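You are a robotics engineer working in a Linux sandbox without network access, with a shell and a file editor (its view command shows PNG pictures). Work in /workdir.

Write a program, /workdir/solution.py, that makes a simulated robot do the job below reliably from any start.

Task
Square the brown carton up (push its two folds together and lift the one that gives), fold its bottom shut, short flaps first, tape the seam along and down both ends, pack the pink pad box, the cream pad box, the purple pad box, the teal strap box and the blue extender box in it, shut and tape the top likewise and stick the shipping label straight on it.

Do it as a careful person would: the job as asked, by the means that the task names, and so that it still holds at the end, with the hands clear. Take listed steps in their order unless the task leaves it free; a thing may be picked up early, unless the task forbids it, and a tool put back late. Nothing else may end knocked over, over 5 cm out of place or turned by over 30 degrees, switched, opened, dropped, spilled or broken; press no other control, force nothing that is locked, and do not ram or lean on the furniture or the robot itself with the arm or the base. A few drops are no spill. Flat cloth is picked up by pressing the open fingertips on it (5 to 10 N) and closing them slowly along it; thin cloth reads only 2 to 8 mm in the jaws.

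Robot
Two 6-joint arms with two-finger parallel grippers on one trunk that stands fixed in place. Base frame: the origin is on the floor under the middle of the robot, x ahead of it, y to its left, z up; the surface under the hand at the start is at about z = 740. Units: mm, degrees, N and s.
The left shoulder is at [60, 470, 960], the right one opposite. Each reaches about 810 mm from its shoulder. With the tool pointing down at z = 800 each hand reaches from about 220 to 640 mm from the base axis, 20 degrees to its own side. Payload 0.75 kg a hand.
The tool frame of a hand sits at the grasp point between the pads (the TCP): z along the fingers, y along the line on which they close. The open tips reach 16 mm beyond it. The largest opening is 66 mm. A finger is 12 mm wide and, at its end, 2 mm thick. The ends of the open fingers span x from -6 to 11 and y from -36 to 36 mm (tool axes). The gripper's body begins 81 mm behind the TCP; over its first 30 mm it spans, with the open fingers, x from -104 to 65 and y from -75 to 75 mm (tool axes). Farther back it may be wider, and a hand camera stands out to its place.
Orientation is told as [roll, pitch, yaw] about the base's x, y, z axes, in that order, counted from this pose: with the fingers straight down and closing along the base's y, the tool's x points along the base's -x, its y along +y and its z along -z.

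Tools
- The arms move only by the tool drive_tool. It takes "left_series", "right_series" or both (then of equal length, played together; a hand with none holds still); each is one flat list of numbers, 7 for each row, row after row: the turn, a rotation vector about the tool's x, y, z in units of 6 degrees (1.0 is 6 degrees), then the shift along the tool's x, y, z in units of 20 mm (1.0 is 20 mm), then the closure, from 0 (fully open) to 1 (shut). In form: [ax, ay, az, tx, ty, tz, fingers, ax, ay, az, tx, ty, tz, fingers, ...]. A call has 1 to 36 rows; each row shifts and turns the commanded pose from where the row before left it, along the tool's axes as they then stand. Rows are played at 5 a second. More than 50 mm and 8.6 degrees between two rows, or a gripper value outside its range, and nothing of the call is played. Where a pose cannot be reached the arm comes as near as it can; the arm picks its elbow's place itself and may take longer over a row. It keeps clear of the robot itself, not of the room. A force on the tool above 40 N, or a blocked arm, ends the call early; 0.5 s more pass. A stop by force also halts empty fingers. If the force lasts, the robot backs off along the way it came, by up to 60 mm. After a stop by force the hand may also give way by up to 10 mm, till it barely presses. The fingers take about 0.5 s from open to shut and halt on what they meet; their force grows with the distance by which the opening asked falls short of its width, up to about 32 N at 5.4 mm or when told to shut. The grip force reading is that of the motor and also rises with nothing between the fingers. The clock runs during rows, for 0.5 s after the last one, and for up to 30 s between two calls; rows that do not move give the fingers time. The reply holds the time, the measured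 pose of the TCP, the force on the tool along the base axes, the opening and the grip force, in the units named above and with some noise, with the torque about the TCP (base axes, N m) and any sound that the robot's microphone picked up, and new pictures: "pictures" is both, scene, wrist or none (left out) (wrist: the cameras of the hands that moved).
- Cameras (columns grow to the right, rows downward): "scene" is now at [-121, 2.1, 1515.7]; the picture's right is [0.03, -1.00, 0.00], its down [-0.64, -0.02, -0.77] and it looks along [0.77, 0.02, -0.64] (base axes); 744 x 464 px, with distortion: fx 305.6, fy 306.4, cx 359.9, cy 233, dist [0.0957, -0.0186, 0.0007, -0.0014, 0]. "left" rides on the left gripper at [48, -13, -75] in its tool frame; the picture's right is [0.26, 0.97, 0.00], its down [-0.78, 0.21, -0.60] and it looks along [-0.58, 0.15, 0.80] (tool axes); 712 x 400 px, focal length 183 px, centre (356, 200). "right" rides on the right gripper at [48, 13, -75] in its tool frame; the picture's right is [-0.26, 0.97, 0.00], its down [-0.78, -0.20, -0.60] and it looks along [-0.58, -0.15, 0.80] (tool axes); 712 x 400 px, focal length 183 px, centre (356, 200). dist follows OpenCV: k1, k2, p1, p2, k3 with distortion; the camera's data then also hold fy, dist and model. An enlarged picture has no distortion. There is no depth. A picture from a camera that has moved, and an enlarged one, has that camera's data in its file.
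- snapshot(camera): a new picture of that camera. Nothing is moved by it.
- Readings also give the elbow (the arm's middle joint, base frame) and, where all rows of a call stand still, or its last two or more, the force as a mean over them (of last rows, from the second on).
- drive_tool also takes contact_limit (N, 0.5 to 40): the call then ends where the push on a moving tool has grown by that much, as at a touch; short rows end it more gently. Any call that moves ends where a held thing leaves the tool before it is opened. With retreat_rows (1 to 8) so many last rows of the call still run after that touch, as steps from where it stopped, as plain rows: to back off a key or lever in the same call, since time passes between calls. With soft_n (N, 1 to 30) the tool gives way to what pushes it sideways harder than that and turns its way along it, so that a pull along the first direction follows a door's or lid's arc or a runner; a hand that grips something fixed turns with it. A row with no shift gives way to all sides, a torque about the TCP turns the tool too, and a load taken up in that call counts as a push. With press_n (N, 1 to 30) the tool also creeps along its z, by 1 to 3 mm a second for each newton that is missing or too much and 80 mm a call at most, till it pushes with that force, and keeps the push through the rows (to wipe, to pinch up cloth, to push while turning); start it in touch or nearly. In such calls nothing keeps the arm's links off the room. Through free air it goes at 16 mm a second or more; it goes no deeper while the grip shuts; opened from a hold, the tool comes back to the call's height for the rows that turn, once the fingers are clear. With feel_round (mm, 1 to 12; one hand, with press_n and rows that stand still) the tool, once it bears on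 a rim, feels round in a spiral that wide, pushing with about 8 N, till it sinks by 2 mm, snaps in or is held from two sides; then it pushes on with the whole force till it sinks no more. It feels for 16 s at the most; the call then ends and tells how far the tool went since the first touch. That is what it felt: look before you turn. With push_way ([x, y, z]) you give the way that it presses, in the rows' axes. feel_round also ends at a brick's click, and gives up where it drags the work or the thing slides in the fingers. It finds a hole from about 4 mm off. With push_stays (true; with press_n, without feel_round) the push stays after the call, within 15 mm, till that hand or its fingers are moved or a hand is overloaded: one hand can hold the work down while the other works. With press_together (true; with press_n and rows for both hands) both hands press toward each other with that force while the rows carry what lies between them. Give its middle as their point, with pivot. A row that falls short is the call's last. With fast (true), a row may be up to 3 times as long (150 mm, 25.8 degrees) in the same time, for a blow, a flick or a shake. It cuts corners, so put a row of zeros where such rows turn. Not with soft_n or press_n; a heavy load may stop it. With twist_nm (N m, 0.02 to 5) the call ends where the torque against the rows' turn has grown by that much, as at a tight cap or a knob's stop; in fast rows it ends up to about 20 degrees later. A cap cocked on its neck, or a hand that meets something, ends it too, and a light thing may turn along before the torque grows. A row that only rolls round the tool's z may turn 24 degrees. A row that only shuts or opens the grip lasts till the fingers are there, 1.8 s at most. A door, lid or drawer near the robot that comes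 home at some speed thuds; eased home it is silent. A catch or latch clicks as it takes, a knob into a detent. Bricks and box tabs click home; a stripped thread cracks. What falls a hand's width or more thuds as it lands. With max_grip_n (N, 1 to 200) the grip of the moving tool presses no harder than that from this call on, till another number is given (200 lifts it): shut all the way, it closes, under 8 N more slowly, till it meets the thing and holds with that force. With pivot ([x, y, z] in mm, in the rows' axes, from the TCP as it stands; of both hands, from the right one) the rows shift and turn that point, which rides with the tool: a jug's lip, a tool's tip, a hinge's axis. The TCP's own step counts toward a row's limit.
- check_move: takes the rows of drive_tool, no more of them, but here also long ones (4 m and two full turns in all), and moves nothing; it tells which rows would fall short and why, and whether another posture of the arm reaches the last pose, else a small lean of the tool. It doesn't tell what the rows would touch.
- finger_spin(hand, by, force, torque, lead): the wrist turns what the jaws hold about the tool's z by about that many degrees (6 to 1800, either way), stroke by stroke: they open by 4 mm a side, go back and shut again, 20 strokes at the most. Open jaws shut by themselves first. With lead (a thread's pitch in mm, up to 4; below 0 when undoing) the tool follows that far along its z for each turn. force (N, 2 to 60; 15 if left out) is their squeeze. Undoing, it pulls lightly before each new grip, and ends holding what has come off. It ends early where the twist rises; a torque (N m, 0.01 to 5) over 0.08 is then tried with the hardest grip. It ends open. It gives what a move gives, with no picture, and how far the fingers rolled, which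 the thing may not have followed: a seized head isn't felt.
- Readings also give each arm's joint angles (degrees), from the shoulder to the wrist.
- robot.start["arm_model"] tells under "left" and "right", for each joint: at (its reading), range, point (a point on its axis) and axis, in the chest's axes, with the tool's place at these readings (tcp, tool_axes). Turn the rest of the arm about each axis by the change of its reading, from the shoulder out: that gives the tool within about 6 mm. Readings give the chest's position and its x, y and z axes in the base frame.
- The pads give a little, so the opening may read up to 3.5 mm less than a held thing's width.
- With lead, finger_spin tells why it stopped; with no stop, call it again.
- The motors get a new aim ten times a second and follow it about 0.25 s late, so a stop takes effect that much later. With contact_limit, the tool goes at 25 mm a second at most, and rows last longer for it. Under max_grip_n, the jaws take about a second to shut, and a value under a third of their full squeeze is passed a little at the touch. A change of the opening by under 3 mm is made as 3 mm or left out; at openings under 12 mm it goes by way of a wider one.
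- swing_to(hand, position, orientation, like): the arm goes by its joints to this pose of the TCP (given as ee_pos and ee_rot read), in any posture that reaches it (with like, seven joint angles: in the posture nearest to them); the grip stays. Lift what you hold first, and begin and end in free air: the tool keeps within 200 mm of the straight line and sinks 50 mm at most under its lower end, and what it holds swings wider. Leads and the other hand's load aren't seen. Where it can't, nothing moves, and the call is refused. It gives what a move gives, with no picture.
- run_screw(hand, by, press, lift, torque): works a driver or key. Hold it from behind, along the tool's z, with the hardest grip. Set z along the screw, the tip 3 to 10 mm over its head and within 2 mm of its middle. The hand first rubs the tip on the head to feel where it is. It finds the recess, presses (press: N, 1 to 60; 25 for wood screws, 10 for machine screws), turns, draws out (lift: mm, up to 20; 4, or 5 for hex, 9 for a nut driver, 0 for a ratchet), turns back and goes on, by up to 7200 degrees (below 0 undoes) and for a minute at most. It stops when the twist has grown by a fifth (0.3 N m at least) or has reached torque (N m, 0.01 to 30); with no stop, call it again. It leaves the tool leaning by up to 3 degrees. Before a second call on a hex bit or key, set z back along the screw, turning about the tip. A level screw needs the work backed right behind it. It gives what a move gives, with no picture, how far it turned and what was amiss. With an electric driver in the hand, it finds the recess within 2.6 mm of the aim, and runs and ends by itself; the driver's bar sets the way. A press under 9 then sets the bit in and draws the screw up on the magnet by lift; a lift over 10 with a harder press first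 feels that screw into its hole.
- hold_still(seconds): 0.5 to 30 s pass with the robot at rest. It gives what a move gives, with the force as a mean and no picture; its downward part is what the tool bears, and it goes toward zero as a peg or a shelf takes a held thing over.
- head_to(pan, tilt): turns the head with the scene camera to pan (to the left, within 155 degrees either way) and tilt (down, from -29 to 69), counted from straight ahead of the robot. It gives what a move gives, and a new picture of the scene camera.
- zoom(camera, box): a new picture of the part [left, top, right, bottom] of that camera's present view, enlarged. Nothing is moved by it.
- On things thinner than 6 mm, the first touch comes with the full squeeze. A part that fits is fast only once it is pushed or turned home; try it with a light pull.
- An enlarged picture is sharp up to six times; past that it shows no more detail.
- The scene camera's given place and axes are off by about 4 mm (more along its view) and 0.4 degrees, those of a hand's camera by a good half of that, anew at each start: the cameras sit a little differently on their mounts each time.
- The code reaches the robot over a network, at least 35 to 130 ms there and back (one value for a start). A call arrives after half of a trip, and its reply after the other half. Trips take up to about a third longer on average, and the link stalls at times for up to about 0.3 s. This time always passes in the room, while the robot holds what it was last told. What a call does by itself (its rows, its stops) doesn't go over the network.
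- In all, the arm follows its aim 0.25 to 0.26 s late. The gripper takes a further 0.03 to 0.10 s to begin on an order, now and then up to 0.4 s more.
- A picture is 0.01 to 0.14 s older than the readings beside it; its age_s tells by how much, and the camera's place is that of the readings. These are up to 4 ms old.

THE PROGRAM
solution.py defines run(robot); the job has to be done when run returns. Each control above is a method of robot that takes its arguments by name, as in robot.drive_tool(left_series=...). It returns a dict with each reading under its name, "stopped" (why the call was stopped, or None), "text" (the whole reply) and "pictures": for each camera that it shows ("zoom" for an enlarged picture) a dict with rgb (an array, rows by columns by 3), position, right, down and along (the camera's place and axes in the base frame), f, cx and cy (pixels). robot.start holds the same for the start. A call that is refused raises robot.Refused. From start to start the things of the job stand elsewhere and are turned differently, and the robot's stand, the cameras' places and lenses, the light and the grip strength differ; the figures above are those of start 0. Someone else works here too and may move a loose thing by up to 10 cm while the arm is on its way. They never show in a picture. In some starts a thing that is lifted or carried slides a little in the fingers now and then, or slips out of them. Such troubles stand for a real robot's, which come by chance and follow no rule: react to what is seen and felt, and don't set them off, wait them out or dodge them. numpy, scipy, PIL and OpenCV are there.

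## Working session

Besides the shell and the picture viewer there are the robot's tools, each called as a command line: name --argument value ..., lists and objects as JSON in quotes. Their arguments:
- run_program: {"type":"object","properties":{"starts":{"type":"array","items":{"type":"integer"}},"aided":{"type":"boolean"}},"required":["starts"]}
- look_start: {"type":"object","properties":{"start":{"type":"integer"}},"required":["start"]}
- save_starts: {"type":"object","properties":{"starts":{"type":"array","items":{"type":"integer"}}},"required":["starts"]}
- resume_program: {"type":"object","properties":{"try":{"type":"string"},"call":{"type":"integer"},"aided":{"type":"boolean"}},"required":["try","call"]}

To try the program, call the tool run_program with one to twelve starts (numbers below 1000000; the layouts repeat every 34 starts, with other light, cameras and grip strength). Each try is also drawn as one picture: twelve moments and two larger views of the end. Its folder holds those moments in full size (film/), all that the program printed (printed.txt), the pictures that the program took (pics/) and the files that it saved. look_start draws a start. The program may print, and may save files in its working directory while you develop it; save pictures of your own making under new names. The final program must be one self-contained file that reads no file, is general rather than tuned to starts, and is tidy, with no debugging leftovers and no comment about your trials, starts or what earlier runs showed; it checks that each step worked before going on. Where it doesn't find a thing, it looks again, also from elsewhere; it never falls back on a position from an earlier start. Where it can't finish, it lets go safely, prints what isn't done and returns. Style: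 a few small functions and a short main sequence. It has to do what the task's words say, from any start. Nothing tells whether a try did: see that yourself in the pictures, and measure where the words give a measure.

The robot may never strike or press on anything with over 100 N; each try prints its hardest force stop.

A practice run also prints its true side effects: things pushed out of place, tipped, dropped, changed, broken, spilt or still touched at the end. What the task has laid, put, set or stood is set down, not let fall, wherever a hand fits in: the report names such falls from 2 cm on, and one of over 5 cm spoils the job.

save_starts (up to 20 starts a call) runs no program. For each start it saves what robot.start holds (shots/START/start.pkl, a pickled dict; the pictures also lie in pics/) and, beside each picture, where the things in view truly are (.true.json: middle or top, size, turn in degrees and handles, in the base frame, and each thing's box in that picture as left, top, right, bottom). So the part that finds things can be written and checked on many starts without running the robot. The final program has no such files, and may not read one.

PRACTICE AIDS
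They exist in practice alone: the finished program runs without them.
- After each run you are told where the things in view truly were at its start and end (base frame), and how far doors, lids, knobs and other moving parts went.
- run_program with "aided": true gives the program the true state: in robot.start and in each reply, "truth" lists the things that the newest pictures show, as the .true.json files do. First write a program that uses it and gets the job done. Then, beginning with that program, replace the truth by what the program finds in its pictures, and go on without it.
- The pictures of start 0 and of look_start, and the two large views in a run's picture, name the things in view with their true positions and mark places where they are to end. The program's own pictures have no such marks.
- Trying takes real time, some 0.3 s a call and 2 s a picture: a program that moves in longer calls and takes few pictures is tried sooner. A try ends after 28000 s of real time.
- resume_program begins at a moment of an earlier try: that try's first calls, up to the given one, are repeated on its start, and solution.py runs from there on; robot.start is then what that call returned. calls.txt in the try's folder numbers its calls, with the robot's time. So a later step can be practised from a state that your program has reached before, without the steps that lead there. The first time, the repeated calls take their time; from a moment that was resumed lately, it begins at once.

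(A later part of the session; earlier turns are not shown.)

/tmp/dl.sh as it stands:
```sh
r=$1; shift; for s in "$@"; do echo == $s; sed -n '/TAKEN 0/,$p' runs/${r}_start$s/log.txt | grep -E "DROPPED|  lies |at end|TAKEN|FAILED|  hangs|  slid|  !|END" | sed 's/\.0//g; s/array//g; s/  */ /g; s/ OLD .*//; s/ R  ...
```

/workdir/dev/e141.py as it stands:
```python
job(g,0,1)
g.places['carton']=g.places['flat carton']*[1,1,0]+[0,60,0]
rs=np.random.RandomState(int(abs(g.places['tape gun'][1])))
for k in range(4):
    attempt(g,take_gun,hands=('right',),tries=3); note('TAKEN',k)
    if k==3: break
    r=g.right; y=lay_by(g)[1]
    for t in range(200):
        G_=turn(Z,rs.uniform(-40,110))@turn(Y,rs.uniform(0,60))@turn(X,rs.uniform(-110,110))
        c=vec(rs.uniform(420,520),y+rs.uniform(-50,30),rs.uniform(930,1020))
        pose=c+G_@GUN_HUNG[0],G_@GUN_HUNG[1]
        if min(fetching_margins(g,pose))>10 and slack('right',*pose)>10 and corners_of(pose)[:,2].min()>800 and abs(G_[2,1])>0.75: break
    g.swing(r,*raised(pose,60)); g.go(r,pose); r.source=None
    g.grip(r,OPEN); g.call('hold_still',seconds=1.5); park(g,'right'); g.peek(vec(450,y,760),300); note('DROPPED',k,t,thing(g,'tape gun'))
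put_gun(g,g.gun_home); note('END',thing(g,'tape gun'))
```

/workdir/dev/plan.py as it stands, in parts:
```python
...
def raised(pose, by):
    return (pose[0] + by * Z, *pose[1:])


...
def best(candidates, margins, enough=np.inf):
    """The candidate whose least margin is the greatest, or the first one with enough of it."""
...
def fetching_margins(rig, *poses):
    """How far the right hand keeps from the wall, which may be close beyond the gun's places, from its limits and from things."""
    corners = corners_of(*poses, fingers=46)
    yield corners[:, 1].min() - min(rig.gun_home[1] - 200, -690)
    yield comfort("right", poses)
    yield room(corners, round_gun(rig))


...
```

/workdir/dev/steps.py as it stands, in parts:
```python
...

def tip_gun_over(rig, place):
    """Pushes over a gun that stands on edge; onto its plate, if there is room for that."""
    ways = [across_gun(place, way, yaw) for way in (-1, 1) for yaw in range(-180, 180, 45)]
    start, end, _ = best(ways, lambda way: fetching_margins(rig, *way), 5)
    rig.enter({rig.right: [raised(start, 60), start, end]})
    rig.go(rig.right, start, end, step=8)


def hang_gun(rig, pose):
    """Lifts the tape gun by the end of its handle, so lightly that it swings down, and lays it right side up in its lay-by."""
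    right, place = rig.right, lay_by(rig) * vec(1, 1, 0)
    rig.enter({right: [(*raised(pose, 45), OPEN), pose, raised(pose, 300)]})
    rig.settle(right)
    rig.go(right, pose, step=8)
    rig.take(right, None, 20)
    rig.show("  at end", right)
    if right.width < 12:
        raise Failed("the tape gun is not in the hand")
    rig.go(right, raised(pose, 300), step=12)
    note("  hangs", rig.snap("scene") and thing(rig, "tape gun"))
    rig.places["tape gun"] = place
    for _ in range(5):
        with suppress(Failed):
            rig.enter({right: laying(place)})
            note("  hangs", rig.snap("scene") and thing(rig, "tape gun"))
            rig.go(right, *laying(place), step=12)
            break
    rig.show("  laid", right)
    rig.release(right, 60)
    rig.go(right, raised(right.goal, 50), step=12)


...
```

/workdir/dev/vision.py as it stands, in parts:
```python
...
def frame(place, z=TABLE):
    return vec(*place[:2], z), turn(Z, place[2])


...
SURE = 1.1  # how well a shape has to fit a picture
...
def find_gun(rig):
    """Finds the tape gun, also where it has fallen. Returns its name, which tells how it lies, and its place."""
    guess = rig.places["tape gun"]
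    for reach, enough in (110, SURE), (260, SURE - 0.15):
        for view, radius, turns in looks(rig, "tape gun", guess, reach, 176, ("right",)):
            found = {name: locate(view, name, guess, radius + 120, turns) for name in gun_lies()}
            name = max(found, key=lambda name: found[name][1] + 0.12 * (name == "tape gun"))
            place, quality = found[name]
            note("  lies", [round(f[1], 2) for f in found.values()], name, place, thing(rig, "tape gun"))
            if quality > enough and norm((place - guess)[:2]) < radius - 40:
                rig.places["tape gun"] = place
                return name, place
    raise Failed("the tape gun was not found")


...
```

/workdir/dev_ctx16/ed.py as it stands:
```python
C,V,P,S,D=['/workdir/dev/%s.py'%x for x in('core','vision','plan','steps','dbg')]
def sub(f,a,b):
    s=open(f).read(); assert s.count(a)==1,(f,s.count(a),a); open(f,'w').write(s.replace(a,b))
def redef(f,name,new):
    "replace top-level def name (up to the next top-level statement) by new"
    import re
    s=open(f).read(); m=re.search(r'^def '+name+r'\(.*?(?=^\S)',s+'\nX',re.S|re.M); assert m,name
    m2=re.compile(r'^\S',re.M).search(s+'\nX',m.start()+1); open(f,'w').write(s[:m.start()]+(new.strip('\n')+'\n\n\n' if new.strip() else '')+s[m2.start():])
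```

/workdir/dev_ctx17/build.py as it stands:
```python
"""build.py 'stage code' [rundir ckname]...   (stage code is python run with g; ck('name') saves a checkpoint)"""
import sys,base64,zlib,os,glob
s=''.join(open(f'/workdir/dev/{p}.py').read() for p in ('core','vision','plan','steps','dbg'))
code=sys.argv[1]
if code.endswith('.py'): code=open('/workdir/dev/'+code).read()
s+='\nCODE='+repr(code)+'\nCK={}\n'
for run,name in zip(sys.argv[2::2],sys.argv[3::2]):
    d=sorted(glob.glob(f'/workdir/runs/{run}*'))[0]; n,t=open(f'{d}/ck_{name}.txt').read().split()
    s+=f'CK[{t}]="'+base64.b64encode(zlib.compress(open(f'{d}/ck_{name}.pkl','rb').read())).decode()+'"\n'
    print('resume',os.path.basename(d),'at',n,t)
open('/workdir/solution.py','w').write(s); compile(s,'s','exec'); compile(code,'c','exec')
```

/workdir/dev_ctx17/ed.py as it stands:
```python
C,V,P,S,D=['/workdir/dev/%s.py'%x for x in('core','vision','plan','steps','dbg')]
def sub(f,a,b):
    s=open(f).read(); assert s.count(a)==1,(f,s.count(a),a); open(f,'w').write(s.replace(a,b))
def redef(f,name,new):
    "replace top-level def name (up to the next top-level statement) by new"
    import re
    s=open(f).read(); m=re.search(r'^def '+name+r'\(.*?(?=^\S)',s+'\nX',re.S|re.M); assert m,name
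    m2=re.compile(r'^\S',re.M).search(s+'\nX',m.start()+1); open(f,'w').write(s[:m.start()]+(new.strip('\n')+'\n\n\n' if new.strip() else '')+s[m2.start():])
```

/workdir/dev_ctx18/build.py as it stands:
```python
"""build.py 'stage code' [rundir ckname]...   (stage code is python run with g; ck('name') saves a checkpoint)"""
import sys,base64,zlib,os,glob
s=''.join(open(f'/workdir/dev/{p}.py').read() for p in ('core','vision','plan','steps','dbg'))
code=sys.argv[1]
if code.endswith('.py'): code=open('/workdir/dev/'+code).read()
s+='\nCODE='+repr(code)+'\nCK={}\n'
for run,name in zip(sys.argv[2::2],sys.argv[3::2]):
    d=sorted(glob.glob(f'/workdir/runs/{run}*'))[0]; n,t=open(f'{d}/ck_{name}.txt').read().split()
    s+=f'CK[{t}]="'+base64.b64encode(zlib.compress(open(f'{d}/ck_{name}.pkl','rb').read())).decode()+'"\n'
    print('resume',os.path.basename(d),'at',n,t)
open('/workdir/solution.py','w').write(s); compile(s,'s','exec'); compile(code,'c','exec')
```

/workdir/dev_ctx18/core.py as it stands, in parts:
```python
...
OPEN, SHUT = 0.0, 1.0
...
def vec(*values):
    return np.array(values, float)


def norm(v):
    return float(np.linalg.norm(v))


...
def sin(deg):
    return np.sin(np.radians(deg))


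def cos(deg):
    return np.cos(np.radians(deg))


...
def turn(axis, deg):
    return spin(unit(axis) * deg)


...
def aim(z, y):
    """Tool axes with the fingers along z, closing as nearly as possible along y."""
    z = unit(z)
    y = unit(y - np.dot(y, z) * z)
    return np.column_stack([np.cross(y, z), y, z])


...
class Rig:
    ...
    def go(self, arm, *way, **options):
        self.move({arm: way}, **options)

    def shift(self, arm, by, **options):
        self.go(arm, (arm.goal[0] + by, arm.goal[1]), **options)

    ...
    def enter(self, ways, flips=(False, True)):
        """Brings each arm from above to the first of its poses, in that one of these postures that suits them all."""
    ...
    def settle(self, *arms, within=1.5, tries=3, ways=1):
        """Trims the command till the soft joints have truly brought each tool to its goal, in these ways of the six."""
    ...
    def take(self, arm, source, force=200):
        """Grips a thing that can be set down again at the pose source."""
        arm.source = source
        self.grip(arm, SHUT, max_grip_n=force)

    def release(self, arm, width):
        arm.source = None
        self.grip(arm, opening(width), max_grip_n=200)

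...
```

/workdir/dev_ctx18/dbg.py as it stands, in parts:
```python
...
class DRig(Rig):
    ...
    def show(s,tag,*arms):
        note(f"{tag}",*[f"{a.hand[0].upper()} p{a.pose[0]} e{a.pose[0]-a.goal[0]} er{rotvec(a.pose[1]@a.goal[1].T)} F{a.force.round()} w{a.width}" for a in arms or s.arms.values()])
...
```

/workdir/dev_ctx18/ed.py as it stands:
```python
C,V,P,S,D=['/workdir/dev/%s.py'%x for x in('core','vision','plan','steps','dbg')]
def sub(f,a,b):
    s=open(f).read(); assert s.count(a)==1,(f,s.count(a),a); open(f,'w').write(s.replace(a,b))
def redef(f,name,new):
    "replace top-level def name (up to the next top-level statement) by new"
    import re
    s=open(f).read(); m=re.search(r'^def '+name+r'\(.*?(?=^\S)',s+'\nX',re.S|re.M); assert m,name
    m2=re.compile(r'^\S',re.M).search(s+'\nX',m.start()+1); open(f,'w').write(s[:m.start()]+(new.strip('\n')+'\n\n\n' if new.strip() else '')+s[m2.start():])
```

run_program --starts '[168,167,171,172,165]' --aided true

```text
start 168: the program ran to its end; ended at 434 s after 257 calls; force stops 0; side effects: none; picture: runs/115_start168/film.png
truly, at the start (base frame, mm): pink pad box middle [515.0, 173.0, 767.0], turned 2.0 degrees; brown carton inside top [392.0, -140.0, 828.0], turned -114.0 degrees; cream pad box middle [370.0, 173.0, 767.0], turned -3.0 degrees; purple pad box middle [560.0, 87.0, 767.0], turned 0.0 degrees; teal strap box middle [437.0, 87.0, 764.0], turned 3.0 degrees; blue extender box middle [325.0, 87.0, 764.0], turned -4.0 degrees; shipping label middle [698.0, -383.0, 815.0], turned -75.0 degrees; brown carton left bottom flap middle [365.0, -90.0, 749.0], turned to 0.0 degrees (shut 90.0, open 0.0); brown carton front bottom flap middle [347.0, -120.0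, 742.0], turned to 0.0 degrees (shut 90.0, open 0.0); brown carton back bottom flap middle [277.0, -275.0, 752.0], turned to 0.0 degrees (shut 90.0, open 0.0); brown carton left wall middle [447.0, -127.0, 749.0], turned to 2.0 degrees (shut 90.0, open 0.0); goods board middle [445.0, 130.0, 744.0], turned -90.0 degrees; brown carton back wall middle [362.0, -313.0, 752.0], turned to 178.0 degrees (shut 90.0, open 0.0); brown carton left top flap middle [529.0, -164.0, 749.0], turned to 0.0 degrees (shut 90.0, open 0.0); brown carton front top flap middle [518.0, -197.0, 742.0], turned to 0.0 degrees (shut 90.0, open 0.0); brown carton back top flap middle [448.0, -352.0, 752.0], turned to 0.0 degrees (shut 90.0, open 0.0)
truly, at the end (base frame, mm): brown carton middle [432.0, -159.0, 742.0], turned -114.0 degrees; pink pad box middle [515.0, 173.0, 767.0], turned 2.0 degrees; brown carton inside top [392.0, -140.0, 828.0], turned -114.0 degrees; cream pad box middle [370.0, 173.0, 767.0], turned -3.0 degrees; purple pad box middle [560.0, 87.0, 767.0], turned 0.0 degrees; teal strap box middle [437.0, 87.0, 764.0], turned 3.0 degrees; blue extender box middle [325.0, 87.0, 764.0], turned -4.0 degrees; shipping label middle [698.0, -383.0, 815.0], turned -75.0 degrees; brown carton right bottom flap middle [266.0, -308.0, 745.0], turned to -0.0 degrees (shut 90.0, open 0.0); brown carton back bottom flap middle [277.0, -275.0, 752.0], turned to 0.0 degrees (shut 90.0, open 0.0); brown carton back wall middle [362.0, -313.0, 752.0], turned to 178.0 degrees (shut 90.0, open 0.0); brown carton back top flap middle [448.0, -352.0, 752.0], turned to 0.0 degrees (shut 90.0, open 0.0); red tape gun middle [526.0, -423.0, 789.0], turned 54.0 degrees
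truly, parts that move: brown carton left bottom flap turns from 90 (shut) to 0 (open) degrees: 0 at the start, 0 to 0 on the way, 0 at the end; brown carton front bottom flap turns from 90 (shut) to 0 (open) degrees: 0 at the start, 0 to 0 on the way, 0 at the end; brown carton back bottom flap turns from 90 (shut) to 0 (open) degrees: 0 at the start, 0 to 0 on the way, 0 at the end; brown carton left wall turns from 90 (shut) to 0 (open) degrees: 2 at the start, 2 to 2 on the way, 2 at the end; brown carton back wall turns from 90 (shut) to 0 (open) degrees: 178 at the start, 178 to 178 on the way, 178 at the end; brown carton left top flap turns from 90 (shut) to 0 (open) degrees: 0 at the start, 0 to 0 on the way, 0 at the end; brown carton front top flap turns from 90 (shut) to 0 (open) degrees: 0 at the start, 0 to 0 on the way, 0 at the end; brown carton back top flap turns from 90 (shut) to 0 (open) degrees: 0 at the start, 0 to 0 on the way, 0 at the end
take_gun: the tape gun cannot be got at
take_gun: the tape gun cannot be got at
take_gun: the tape gun cannot be got at
EXC Failed('take_gun did not work')

start 167: the program ran to its end; ended at 715 s after 421 calls; force stops 0; side effects: none; picture: runs/115_start167/film.png
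truly, at the start (base frame, mm): brown carton middle [423.0, -13.0, 742.0], turned -83.0 degrees; pink pad box middle [515.0, 273.0, 767.0], turned 2.0 degrees; brown carton inside top [379.0, -19.0, 828.0], turned -83.0 degrees; cream pad box middle [370.0, 273.0, 767.0], turned -3.0 degrees; purple pad box middle [560.0, 187.0, 767.0], turned 0.0 degrees; teal strap box middle [437.0, 187.0, 764.0], turned 3.0 degrees; blue extender box middle [325.0, 187.0, 764.0], turned -4.0 degrees; shipping label middle [695.0, -305.0, 815.0], turned -86.0 degrees; goods board middle [445.0, 230.0, 744.0], turned -90.0 degrees; brown carton front bottom flap middle [330.0, -25.0, 742.0], turned to 0.0 degrees (shut 90.0, open 0.0); brown carton left bottom flap middle [330.0, 11.0, 749.0], turned to 0.0 degrees (shut 90.0, open 0.0); brown carton back bottom flap middle [351.0, -193.0, 752.0], turned to 0.0 degrees (shut 90.0, open 0.0); brown carton left wall middle [419.0, 22.0, 749.0], turned to 2.0 degrees (shut 90.0, open 0.0); brown carton left top flap middle [508.0, 33.0, 749.0], turned to 0.0 degrees (shut 90.0, open 0.0); brown carton back wall middle [444.0, -182.0, 752.0], turned to 178.0 degrees (shut 90.0, open 0.0); brown carton front top flap middle [517.0, -2.0, 742.0], turned to 0.0 degrees (shut 90.0, open 0.0)
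truly, at the end (base frame, mm): pink pad box middle [515.0, 273.0, 767.0], turned 2.0 degrees; brown carton inside top [375.0, -17.0, 828.0], turned -81.0 degrees; cream pad box middle [370.0, 273.0, 767.0], turned -3.0 degrees; purple pad box middle [560.0, 187.0, 767.0], turned 0.0 degrees; teal strap box middle [437.0, 187.0, 764.0], turned 3.0 degrees; blue extender box middle [325.0, 187.0, 764.0], turned -4.0 degrees; shipping label middle [695.0, -305.0, 815.0], turned -86.0 degrees; brown carton back bottom flap middle [352.0, -193.0, 752.0], turned to 0.0 degrees (shut 90.0, open 0.0)
truly, parts that move: brown carton front bottom flap turns from 90 (shut) to 0 (open) degrees: 0 at the start, 0 to 0 on the way, 0 at the end; brown carton left bottom flap turns from 90 (shut) to 0 (open) degrees: 0 at the start, 0 to 0 on the way, 0 at the end; brown carton back bottom flap turns from 90 (shut) to 0 (open) degrees: 0 at the start, 0 to 0 on the way, 0 at the end; brown carton left wall turns from 90 (shut) to 0 (open) degrees: 2 at the start, 2 to 2 on the way, 2 at the end; brown carton left top flap turns from 90 (shut) to 0 (open) degrees: 0 at the start, 0 to 0 on the way, 0 at the end; brown carton back wall turns from 90 (shut) to 0 (open) degrees: 178 at the start, 178 to 178 on the way, 178 at the end; brown carton front top flap turns from 90 (shut) to 0 (open) degrees: 0 at the start, 0 to 0 on the way, 0 at the end; brown carton right bottom flap turns from 90 (shut) to 0 (open) degrees: -0 at the start, -0 to -0 on the way, 0 at the end
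take_gun: the tape gun cannot be got at
take_gun: the tape gun cannot be got at
take_gun: the tape gun cannot be got at
EXC Failed('take_gun did not work')

start 171: the program ran to its end; ended at 434 s after 259 calls; force stops 0; side effects: none; picture: runs/115_start171/film.png
truly, at the start (base frame, mm): brown carton middle [406.0, 25.0, 742.0], turned -87.0 degrees; pink pad box middle [510.0, 335.0, 767.0], turned 0.0 degrees; brown carton inside top [361.0, 23.0, 828.0], turned -87.0 degrees; cream pad box middle [365.0, 339.0, 767.0], turned -5.0 degrees; purple pad box middle [553.0, 247.0, 767.0], turned -2.0 degrees; teal strap box middle [430.0, 251.0, 764.0], turned 1.0 degrees; blue extender box middle [318.0, 254.0, 764.0], turned -6.0 degrees; shipping label middle [678.0, -259.0, 815.0], turned -103.0 degrees; goods board middle [439.0, 294.0, 744.0], turned -92.0 degrees; brown carton front bottom flap middle [312.0, 20.0, 742.0], turned to 0.0 degrees (shut 90.0, open 0.0); brown carton back bottom flap middle [322.0, -150.0, 752.0], turned to 0.0 degrees (shut 90.0, open 0.0); brown carton left bottom flap middle [314.0, 55.0, 749.0], turned to 0.0 degrees (shut 90.0, open 0.0); brown carton back wall middle [415.0, -144.0, 752.0], turned to 178.0 degrees (shut 90.0, open 0.0); brown carton left wall middle [404.0, 60.0, 749.0], turned to 2.0 degrees (shut 90.0, open 0.0); brown carton front top flap middle [499.0, 31.0, 742.0], turned to 0.0 degrees (shut 90.0, open 0.0); brown carton back top flap middle [509.0, -139.0, 752.0], turned to 0.0 degrees (shut 90.0, open 0.0)
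truly, at the end (base frame, mm): pink pad box middle [510.0, 335.0, 767.0], turned 0.0 degrees; brown carton inside top [361.0, 23.0, 828.0], turned -87.0 degrees; cream pad box middle [365.0, 339.0, 767.0], turned -5.0 degrees; purple pad box middle [553.0, 247.0, 767.0], turned -2.0 degrees; teal strap box middle [430.0, 251.0, 764.0], turned 1.0 degrees; blue extender box middle [318.0, 254.0, 764.0], turned -6.0 degrees; shipping label middle [678.0, -259.0, 815.0], turned -103.0 degrees; goods board middle [439.0, 294.0, 744.0], turned -92.0 degrees; brown carton back bottom flap middle [322.0, -150.0, 752.0], turned to 0.0 degrees (shut 90.0, open 0.0)
truly, parts that move: brown carton front bottom flap turns from 90 (shut) to 0 (open) degrees: 0 at the start, 0 to 0 on the way, 0 at the end; brown carton back bottom flap turns from 90 (shut) to 0 (open) degrees: 0 at the start, 0 to 0 on the way, 0 at the end; brown carton left bottom flap turns from 90 (shut) to 0 (open) degrees: 0 at the start, 0 to 0 on the way, 0 at the end; brown carton back wall turns from 90 (shut) to 0 (open) degrees: 178 at the start, 178 to 178 on the way, 178 at the end; brown carton left wall turns from 90 (shut) to 0 (open) degrees: 2 at the start, 2 to 2 on the way, 2 at the end; brown carton front top flap turns from 90 (shut) to 0 (open) degrees: 0 at the start, 0 to 0 on the way, 0 at the end; brown carton back top flap turns from 90 (shut) to 0 (open) degrees: 0 at the start, 0 to 0 on the way, 0 at the end; brown carton right bottom flap turns from 90 (shut) to 0 (open) degrees: -0 at the start, -0 to -0 on the way, -0 at the end
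take_gun: the tape gun cannot be got at
take_gun: the tape gun cannot be got at
take_gun: the tape gun cannot be got at
EXC Failed('take_gun did not work')

start 172: the program ran to its end; ended at 484 s after 297 calls; force stops 0; side effects: none; picture: runs/115_start172/film.png
truly, at the start (base frame, mm): pink pad box middle [493.0, 170.0, 767.0], turned 2.0 degrees; brown carton inside top [354.0, -146.0, 828.0], turned -100.0 degrees; cream pad box middle [348.0, 169.0, 767.0], turned -3.0 degrees; purple pad box middle [538.0, 84.0, 767.0], turned 0.0 degrees; teal strap box middle [415.0, 83.0, 764.0], turned 3.0 degrees; blue extender box middle [303.0, 83.0, 764.0], turned -4.0 degrees; shipping label middle [582.0, -370.0, 815.0], turned -97.0 degrees; brown carton back wall middle [368.0, -321.0, 752.0], turned to 178.0 degrees (shut 90.0, open 0.0); brown carton back top flap middle [460.0, -338.0, 752.0], turned to 0.0 degrees (shut 90.0, open 0.0); brown carton back bottom flap middle [276.0, -304.0, 752.0], turned to 0.0 degrees (shut 90.0, open 0.0); brown carton front top flap middle [491.0, -171.0, 742.0], turned to 0.0 degrees (shut 90.0, open 0.0); brown carton left wall middle [405.0, -119.0, 749.0], turned to 2.0 degrees (shut 90.0, open 0.0); brown carton left top flap middle [493.0, -135.0, 749.0], turned to 0.0 degrees (shut 90.0, open 0.0); brown carton front bottom flap middle [306.0, -137.0, 742.0], turned to 0.0 degrees (shut 90.0, open 0.0); label feeder middle [608.0, -373.0, 777.0], turned -97.0 degrees; brown carton left bottom flap middle [316.0, -103.0, 749.0], turned to 0.0 degrees (shut 90.0, open 0.0)
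truly, at the end (base frame, mm): pink pad box middle [493.0, 170.0, 767.0], turned 2.0 degrees; brown carton inside top [318.0, -58.0, 833.0], turned -78.0 degrees; cream pad box middle [348.0, 169.0, 767.0], turned -3.0 degrees; purple pad box middle [538.0, 84.0, 767.0], turned 0.0 degrees; teal strap box middle [413.0, 109.0, 764.0], turned 9.0 degrees; blue extender box middle [300.0, 91.0, 764.0], turned 5.0 degrees; shipping label middle [582.0, -370.0, 815.0], turned -97.0 degrees; brown carton right bottom flap middle [316.0, -265.0, 742.0], turned to 0.1 degrees (shut 90.0, open 0.0); brown carton back bottom flap middle [305.0, -232.0, 750.0], turned to 0.0 degrees (shut 90.0, open 0.0); brown carton back wall middle [397.0, -212.0, 750.0], turned to 178.0 degrees (shut 90.0, open 0.0)
truly, parts that move: brown carton back wall turns from 90 (shut) to 0 (open) degrees: 178 at the start, 178 to 178 on the way, 178 at the end; brown carton back top flap turns from 90 (shut) to 0 (open) degrees: 0 at the start, 0 to 0.4 on the way, 0.4 at the end; brown carton back bottom flap turns from 90 (shut) to 0 (open) degrees: 0 at the start, 0 to 0 on the way, 0 at the end; brown carton front top flap turns from 90 (shut) to 0 (open) degrees: 0 at the start, 0 to 0.4 on the way, 0.4 at the end; brown carton left wall turns from 90 (shut) to 0 (open) degrees: 2 at the start, 2 to 2 on the way, 2 at the end; brown carton left top flap turns from 90 (shut) to 0 (open) degrees: 0 at the start, 0 to 0 on the way, -0 at the end; brown carton front bottom flap turns from 90 (shut) to 0 (open) degrees: 0 at the start, 0 to 0.1 on the way, 0.1 at the end; brown carton left bottom flap turns from 90 (shut) to 0 (open) degrees: 0 at the start, 0 to 0 on the way, 0 at the end
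take_gun: the tape gun cannot be got at
take_gun: the tape gun was not found
take_gun: the tape gun was not found
EXC Failed('take_gun did not work')

start 165: the program ran to its end; ended at 405 s after 252 calls; force stops 0; side effects: none; picture: runs/115_start165/film.png
truly, at the start (base frame, mm): pink pad box middle [513.0, 255.0, 767.0], turned 3.0 degrees; brown carton inside top [429.0, -87.0, 828.0], turned -87.0 degrees; cream pad box middle [368.0, 252.0, 767.0], turned -2.0 degrees; purple pad box middle [559.0, 170.0, 767.0], turned 1.0 degrees; teal strap box middle [436.0, 168.0, 764.0], turned 4.0 degrees; blue extender box middle [324.0, 165.0, 764.0], turned -3.0 degrees; shipping label middle [683.0, -275.0, 815.0], turned -98.0 degrees; brown carton left bottom flap middle [381.0, -55.0, 749.0], turned to 0.0 degrees (shut 90.0, open 0.0); brown carton front bottom flap middle [380.0, -90.0, 742.0], turned to 0.0 degrees (shut 90.0, open 0.0); brown carton back bottom flap middle [390.0, -260.0, 752.0], turned to 0.0 degrees (shut 90.0, open 0.0); brown carton left wall middle [471.0, -50.0, 749.0], turned to 2.0 degrees (shut 90.0, open 0.0); brown carton back wall middle [483.0, -254.0, 752.0], turned to 178.0 degrees (shut 90.0, open 0.0); goods board middle [444.0, 211.0, 744.0], turned -89.0 degrees; brown carton left top flap middle [561.0, -44.0, 749.0], turned to 0.0 degrees (shut 90.0, open 0.0); brown carton front top flap middle [567.0, -79.0, 742.0], turned to 0.0 degrees (shut 90.0, open 0.0); brown carton back top flap middle [577.0, -249.0, 752.0], turned to 0.0 degrees (shut 90.0, open 0.0)
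truly, at the end (base frame, mm): pink pad box middle [513.0, 255.0, 767.0], turned 3.0 degrees; brown carton inside top [427.0, -87.0, 830.0], turned -86.0 degrees; cream pad box middle [368.0, 252.0, 767.0], turned -2.0 degrees; purple pad box middle [559.0, 170.0, 767.0], turned 1.0 degrees; teal strap box middle [436.0, 168.0, 764.0], turned 4.0 degrees; blue extender box middle [324.0, 165.0, 764.0], turned -3.0 degrees; shipping label middle [683.0, -275.0, 815.0], turned -98.0 degrees; brown carton right bottom flap middle [397.0, -294.0, 743.0], turned to -0.0 degrees (shut 90.0, open 0.0); brown carton back bottom flap middle [391.0, -259.0, 751.0], turned to 0.4 degrees (shut 90.0, open 0.0); red tape gun middle [517.0, -443.0, 789.0], turned 113.0 degrees
truly, parts that move: brown carton left bottom flap turns from 90 (shut) to 0 (open) degrees: 0 at the start, 0 to 0 on the way, 0 at the end; brown carton front bottom flap turns from 90 (shut) to 0 (open) degrees: 0 at the start, 0 to 0 on the way, -0 at the end; brown carton back bottom flap turns from 90 (shut) to 0 (open) degrees: 0 at the start, 0 to 0.5 on the way, 0.4 at the end; brown carton left wall turns from 90 (shut) to 0 (open) degrees: 2 at the start, 2 to 2 on the way, 2 at the end; brown carton back wall turns from 90 (shut) to 0 (open) degrees: 178 at the start, 178 to 178 on the way, 178 at the end; brown carton left top flap turns from 90 (shut) to 0 (open) degrees: 0 at the start, 0 to 0 on the way, 0 at the end; brown carton front top flap turns from 90 (shut) to 0 (open) degrees: 0 at the start, 0 to 0 on the way, 0 at the end; brown carton back top flap turns from 90 (shut) to 0 (open) degrees: 0 at the start, 0 to 0 on the way, 0 at the end
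take_gun: the tape gun cannot be got at
take_gun: the tape gun cannot be got at
take_gun: the tape gun cannot be got at
EXC Failed('take_gun did not work')
```

```bash
cd /workdir; bash /tmp/dl.sh 115 168 167 171 172 165
```

```text
== 168
[61] TAKEN 0 | 
[65] ! drive_tool ['heard: thud'] | [70] DROPPED 0 24 | [71]  gun on edge [ 538 -535 -17] | [79]  gun on edge [ 508 -609 -34] | [80]  gun on edge [ 508 -609 -34] | [88]  gun on edge [ 545 -541 -13] | [89]  gun on edge [ 544 -541 -13] | [97]  gun on edge [ 518 -618 -30] | [98]  gun on edge [ 518 -618 -30] | [107]  gun on edge [ 553 -545 -8] | [108]  gun on edge [ 552 -545 -8] | [117]  gun on edge [ 557 -462 15 ] | [118]  gun on edge [ 557 -462 15] | [125] FAILED take_gun the tape gun cannot be got at C [432, -159, 742] -114 tilt 0 ba | 
[132]  gun on edge [ 568 -538 -6] | [133]  gun on edge [ 569 -538 -6] | [141]  gun on edge [ 550 -615 -25] | [142]  gun on edge [ 550 -615 -25 ] | [151]  gun on edge [ 578 -539 -2] | [152]  gun on edge [ 577 -539 -2] | [160]  gun on edge [ 566 -618 -22] | [161]  gun on edge [ 568 -615 -20] | [169]  gun on edge [ 587 -541 -0] | [170]  gun on edge [ 588 -541 -0] | [178]  gun on edge [ 578 -620 -19] | [179]  gun on edge [ 577 -620 -19] | [186] FAILED take_gun the tape gun cannot be got at C [432, -159, 742] -114 tilt 0 ba | 
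[193]  gun on edge [ 596 -545 1] | [194]  gun on edge [ 597 -546 1] | [202]  gun on edge [ 588 -625 -18] | [203]  gun on edge [ 588 -625 -18] | [211]  gun on edge [ 603 -550 2] | [212]  gun on edge [ 606 -551 2] | [220]  gun on edge [ 591 -468 26 ] | [221]  gun on edge [ 591 -468 26 ] | [231]  gun on edge [ 617 -540 8] | [232]  gun on edge [ 616 -540 8] | [240]  gun on edge [ 596 -457 32] | [241]  gun on edge [ 596 -457 32] | [250] FAILED take_gun the tape gun cannot be got at C [432, -159, 742] -114 tilt 0 ba | 

== 167
[62] TAKEN 0 | 
[66] ! drive_tool ['heard: thud'] | [72] DROPPED 0 16 [433, -587, 769] yaw 56 tilt 0 | [73]  tape gun [ 448 -551 56] y 56 tilt 0 | [74]  tape gun [ 448 -551 56] y 56 tilt 0 | [77]  tape gun [ 448 -552 55] y 56 tilt 0 | [82]  tape gun [ 447 -552 55] y 56 tilt 0 | [83]  tape gun [ 448 -552 56] y 56 tilt 0 | [90] slid | [97]  tape gun [ 447 -513 29] y 29 tilt 0 | [105] at end | [107] hangs 86 | [111] hangs 80 | [112] ! drive_tool ['stopped in row 21 (right hand): the held thing left the tool; th | [116] hangs 176 | [123]  upturned gun [ 460 -411 126] | [124]  upturned gun [ 460 -411 126] | [131] at end | [133] hangs 107 | [138] hangs 106 | [139] ! drive_tool ['stopped in row 31 (right hand): th
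[167] ! drive_tool ['heard: thud'] | [172] DROPPED 1 11 [473, -407, 767] yaw 42 tilt 176 | [173]  upturned gun [ 511 -395 37] y 42 tilt 176 | [174]  upturned gun [ 511 -395 37] y 42 tilt 176 | [177]  upturned gun [ 503 -385 44] y 42 tilt 176 | [182]  upturned gun [ 512 -389 40] y 42 tilt 176 | [183]  upturned gun [ 510 -394 38 ] y 42 tilt 176 | [192] at end | [194] hangs 104 | [200] hangs 70 | [207]  tape gun [ 479 -559 1] y 1 tilt 0 | [222] TAKEN 2 | 
[226] ! drive_tool ['heard: thud'] | [230] DROPPED 2 13 | [231]  tape gun [ 535 -564 8] | [238] slid | [244]  tape gun [ 533 -527 15] | [249] at end | [251] hangs 92 | [255] hangs 89 | [256] ! drive_tool ['stopped in row 21 (right hand): the held thing left the tool; th | [260] hangs 90 | [267]  gun on edge [ 503 -643 34] | [268]  gun on edge [ 503 -643 34] | [276]  gun on edge [ 451 -580 57] y 57 tilt 90 | [277]  gun on edge [ 451 -580 57] y 57 tilt 90 | [285]  gun on edge [ 379 -544 79] y 80 tilt 90 | [286]  gun on edge [ 379 -544 79] y 80 tilt 90 | [294]  gun on edge [ 454 -565 60] y 60 tilt 90 | [295]  gun on edge [ 454 -565 60] y 60 tilt 90 | [301] FAILED take_gun the tape gun cannot be
[308]  gun on edge [ 378 -534 82] y 82 tilt 90 | [309]  gun on edge [ 378 -535 82] y 82 tilt 90 | [317]  gun on edge [ 454 -553 63] y 64 tilt 90 | [318]  gun on edge [ 454 -553 64 ] y 64 tilt 90 | [326]  gun on edge [ 521 -594 47 ] | [327]  gun on edge [ 521 -594 47 ] | [335]  gun on edge [ 456 -544 70] y 70 tilt 90 | [336]  gun on edge [ 456 -544 70] y 70 tilt 90 | [342]  gun on edge [ 527 -577 51] | [343]  gun on edge [ 527 -577 51] | [351]  gun on edge [ 458 -534 74] y 75 tilt 90 | [352]  gun on edge [ 458 -534 75 ] y 75 tilt 90 | [359] FAILED take_gun the tape gun cannot be got at | 
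[366]  gun on edge [ 531 -562 55] | [367]  gun on edge [ 531 -562 55] | [373]  gun on edge [ 458 -524 77] y 77 tilt 90 | [374]  gun on edge [ 458 -523 77] y 77 tilt 90 | [382]  gun on edge [ 532 -549 59 ] | [383]  gun on edge [ 532 -549 59 ] | [391]  gun on edge [ 595 -597 41] | [392]  gun on edge [ 595 -597 41] | [400]  gun on edge [ 534 -538 65] | [401]  gun on edge [ 534 -538 65] | [407]  gun on edge [ 602 -577 45] | [408]  gun on edge [ 602 -577 45] | [414] FAILED take_gun the tape gun cannot be got at | 

== 171
[60] TAKEN 0 | 
[63] ! drive_tool ['heard: thud'] | [68] DROPPED 0 17 [416, -603, 789] yaw 24 tilt 90 | [69]  gun on edge [ 455 -592 23] y 24 tilt 90 | [70]  gun on edge [ 455 -592 23] y 24 tilt 90 | [73]  gun on edge [ 448 -592 24] y 24 tilt 90 | [78]  gun on edge [ 450 -596 23] y 24 tilt 90 | [79]  gun on edge [ 454 -591 24] y 24 tilt 90 | [80]  gun on edge [ 455 -591 24] y 24 tilt 90 | [88]  gun on edge [ 412 -517 48] y 49 tilt 90 | [89]  gun on edge [ 412 -518 48] y 49 tilt 90 | [95]  gun on edge [ 468 -577 29] y 30 tilt 90 | [96]  gun on edge [ 468 -577 29] y 30 tilt 90 | [104]  gun on edge [ 421 -508 53] y 54 tilt 90 | [105]  gun on edge [ 420 -508 53] y 54 tilt 90 | [113]  gun on edge [ 482 -563 34] 
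[137]  gun on edge [ 493 -548 40 ] y 40 tilt 90 | [138]  gun on edge [ 493 -548 39] y 40 tilt 90 | [147]  gun on edge [ 435 -492 62 ] y 62 tilt 90 | [148]  gun on edge [ 435 -492 62] y 62 tilt 90 | [156]  gun on edge [ 504 -537 42] y 43 tilt 90 | [157]  gun on edge [ 504 -537 42] y 43 tilt 90 | [166]  gun on edge [ 445 -485 64] y 65 tilt 90 | [167]  gun on edge [ 445 -485 64] y 65 tilt 90 | [175]  gun on edge [ 514 -527 45] y 45 tilt 90 | [176]  gun on edge [ 514 -527 45] y 45 tilt 90 | [184]  gun on edge [ 566 -591 21] | [185]  gun on edge [ 566 -591 21] | [193] FAILED take_gun the tape gun cannot be got at | 
[200]  gun on edge [ 528 -519 43] y 44 tilt 90 | [201]  gun on edge [ 528 -519 43] y 44 tilt 90 | [207]  gun on edge [ 577 -584 20] | [208]  gun on edge [ 577 -584 20] | [217]  gun on edge [ 542 -511 42] y 43 tilt 90 | [218]  gun on edge [ 542 -511 42] y 43 tilt 90 | [224]  gun on edge [ 589 -575 19] | [225]  gun on edge [ 589 -575 19] | [234]  gun on edge [ 553 -501 42 ] | [235]  gun on edge [ 552 -501 42 ] | [244]  gun on edge [ 600 -565 22] | [245]  gun on edge [ 601 -565 22] | [252] FAILED take_gun the tape gun cannot be got at | 

== 172
[58] TAKEN 0 | 
[64] ! drive_tool ['heard: thud'] | [70] DROPPED 0 5 [348, -605, 767] yaw 84 tilt 176 | [71]  upturned gun [ 358 -563 79] y 84 tilt 176 | [78] slid | [84]  upturned gun [ 361 -528 79] y 84 tilt 176 | [89] at end | [91] hangs 100 | [96] hangs 63 | [103]  tape gun [ 472 -593 0] | [118] TAKEN 1 | 
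[129] DROPPED 1 1 [460, -549, 827] yaw 33 tilt 90 | [130]  tape gun [ 448 -516 112] y 33 tilt 90 | [131]  tape gun [ 452 -520 111] y 33 tilt 90 | [134]  gun on edge [ 508 -512 40] y 33 tilt 90 | [143]  upturned gun [ 549 -549 94] y 33 tilt 90 | [144]  tape gun [ 455 -523 107] y 33 tilt 90 | [147]  gun on edge [ 492 -511 51] y 33 tilt 90 | [155]  gun on edge, plate first [ 400 -476 143] y -6 tilt 90 | [156]  gun on edge, plate first [ 400 -476 143] y -6 tilt 90 | [162]  gun on edge, plate first [ 451 -503 143] | [168]  gun on edge, plate first [ 533 -561 255] y -79 tilt 90 | [169]  gun on edge, plate first [ 533 -561 255 ] y -79 tilt 90 | [177]  gun on edge, plate first [ 478 -495 220] y -107
[191]  gun on edge, plate first [ 457 -437 188] y -141 tilt 90 | [199]  gun on edge, plate first [ 526 -353 172] y -167 tilt 62 | [200]  gun on edge, plate first [ 735 -324 22] y -167 tilt 62 | [203]  gun on edge [ 443 -367 198] y -167 tilt 62 | [209]  tape gun [ 462 -414 243] y -111 tilt 5 | [215] slid | [220]  tape gun [ 468 -375 218 ] y -135 tilt 9 | [229] at end | [231] hangs 96 | [235] ! swing_to ['heard: thud', 'stopped (right hand): the held thing left the tool; | [238] hangs 177 | [245]  tape gun [ 658 -738 -34 ] | [246]  tape gun [ 505 -738 122 ] | [249]  gun on edge, plate first [ 553 -844 122 ] | [254]  gun on edge, plate first [ 701 -764 132 ] | [255]  gun on edge, plate first [ 
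[271]  tape gun [ 658 -732 -32 ] | [272]  tape gun [ 505 -726 118 ] | [275]  gun on edge, plate first [ 547 -862 122 ] | [280]  tape gun [ 321 -420 2 ] | [281]  gun on edge, plate first [ 668 -263 178] | [282]  gun on edge, plate first [ 678 -204 149] | [285]  gun on edge, plate first [ 717 -308 -120] | [290]  tape gun [ 829 -846 -44 ] | [290] FAILED take_gun the tape gun was not found | 

== 165
[64] TAKEN 0 | 
[72] ! swing_to ['heard: thud'] | [75] DROPPED 0 4 [430, -559, 789] yaw 109 tilt 90 | [76]  gun on edge [ 428 -521 109] y 109 tilt 90 | [77]  gun on edge [ 427 -521 109] y 109 tilt 90 | [83]  gun on edge [ 503 -502 91] y 91 tilt 90 | [84]  gun on edge [ 503 -502 91] y 91 tilt 90 | [92]  gun on edge [ 582 -507 73] | [93]  gun on edge [ 582 -506 74 ] | [101]  gun on edge [ 501 -490 95] y 95 tilt 90 | [102]  gun on edge [ 501 -490 95] y 95 tilt 90 | [110]  gun on edge [ 580 -489 77] | [111]  gun on edge [ 580 -489 77] | [119]  gun on edge [ 499 -478 98] y 99 tilt 90 | [120]  gun on edge [ 499 -478 98] y 99 tilt 90 | [127] FAILED take_gun the tape gun cannot be got at | 
[134]  gun on edge [ 578 -473 81] | [135]  gun on edge [ 578 -473 81] | [143]  gun on edge [ 497 -465 102] y 102 tilt 90 | [144]  gun on edge [ 497 -466 102] y 102 tilt 90 | [152]  gun on edge [ 576 -456 84] | [153]  gun on edge [ 576 -456 84] | [161]  gun on edge [ 494 -453 105] y 105 tilt 90 | [162]  gun on edge [ 495 -454 105] y 105 tilt 90 | [170]  gun on edge [ 572 -440 88] | [171]  gun on edge [ 572 -440 88] | [179]  gun on edge [ 490 -442 109] y 109 tilt 90 | [180]  gun on edge [ 491 -443 109 ] y 109 tilt 90 | [187] FAILED take_gun the tape gun cannot be got at | 
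[194]  gun on edge [ 567 -423 91] | [195]  gun on edge [ 567 -423 91] | [203]  gun on edge [ 486 -431 112] y 113 tilt 90 | [204]  gun on edge [ 486 -432 112] y 113 tilt 90 | [212]  gun on edge [ 561 -407 95] | [213]  gun on edge [ 561 -407 95] | [221]  gun on edge [ 483 -420 115] y 116 tilt 90 | [222]  gun on edge [ 483 -421 115] y 116 tilt 90 | [229]  gun on edge [ 557 -394 99] | [230]  gun on edge [ 557 -394 99] | [238]  gun on edge [ 480 -417 120] y 120 tilt 90 | [239]  gun on edge [ 480 -418 120 ] y 120 tilt 90 | [245] FAILED take_gun the tape gun cannot be got at | 
```

```bash
cd /workdir; cat > /tmp/ed6.py <<'E'
exec(open('dev/ed.py').read())
sub(V,'    for reach, enough in (110, SURE), (260, SURE - 0.15):','    for reach in 110, 260:')
sub(V,'if quality > enough and norm((place - guess)[:2]) < radius - 40:','if quality > SURE + 0.2 * (name != "tape gun") and norm((place - guess)[:2]) < radius - 30:')
redef(P,'across_gun','''
def tipping(place, way, lean):
    """The way of the hand that holds a gun on edge by its handle and rolls it over: to the right for way 1, to the left for -1."""
    foot, R = frame(place)
    hinge, (p, axes) = vec(0, -22 * way, 0), (vec(-125, 0, 30), aim(vec(sin(lean), 0, -cos(lean)), Y))
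    return [(foot + R @ (hinge + turn(X, way * angle) @ (p - hinge)), R @ turn(X, way * angle) @ axes) for angle in (0, 18, 36, 54)]
''')
redef(S,'tip_gun_over','''
def tip_gun_over(rig, place):
    """Rolls a gun that stands on edge over till it goes by itself; onto its plate, if there is room for that."""
    ways = [tipping(place, way, lean) for way in (1, -1) for lean in (10, 25, -5)]
    right, way = rig.right, best(ways, lambda way: fetching_margins(rig, *way), 5)
    rig.enter({right: [(*raised(way[0], 70), OPEN), *way]})
    rig.settle(right)
    rig.go(right, way[0], step=10)
    rig.take(right, None)
    rig.show("  at end", right)
    rig.go(right, *way)
    rig.release(right, 66)
    rig.shift(right, -60 * way[-1][1][:, 2], step=12)
''')
sub(S,'rig.take(right, None, 20)','rig.take(right, None)')
sub(S,'by the end of its handle, so lightly that it swings down, and lays','by the end of its handle, so that it swings down, and lays')
E
python3 /tmp/ed6.py
sed -i "s/range(4):/range(3):/; s/k==3/k==2/; s/attempt(g,take_gun,hands=('right',),tries=3)/attempt(g,take_gun,hands=('right',),tries=1)/; s/^put_gun.*//" dev/e141.py; python3 dev/build.py e141.py
```

```text
(no output)
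```

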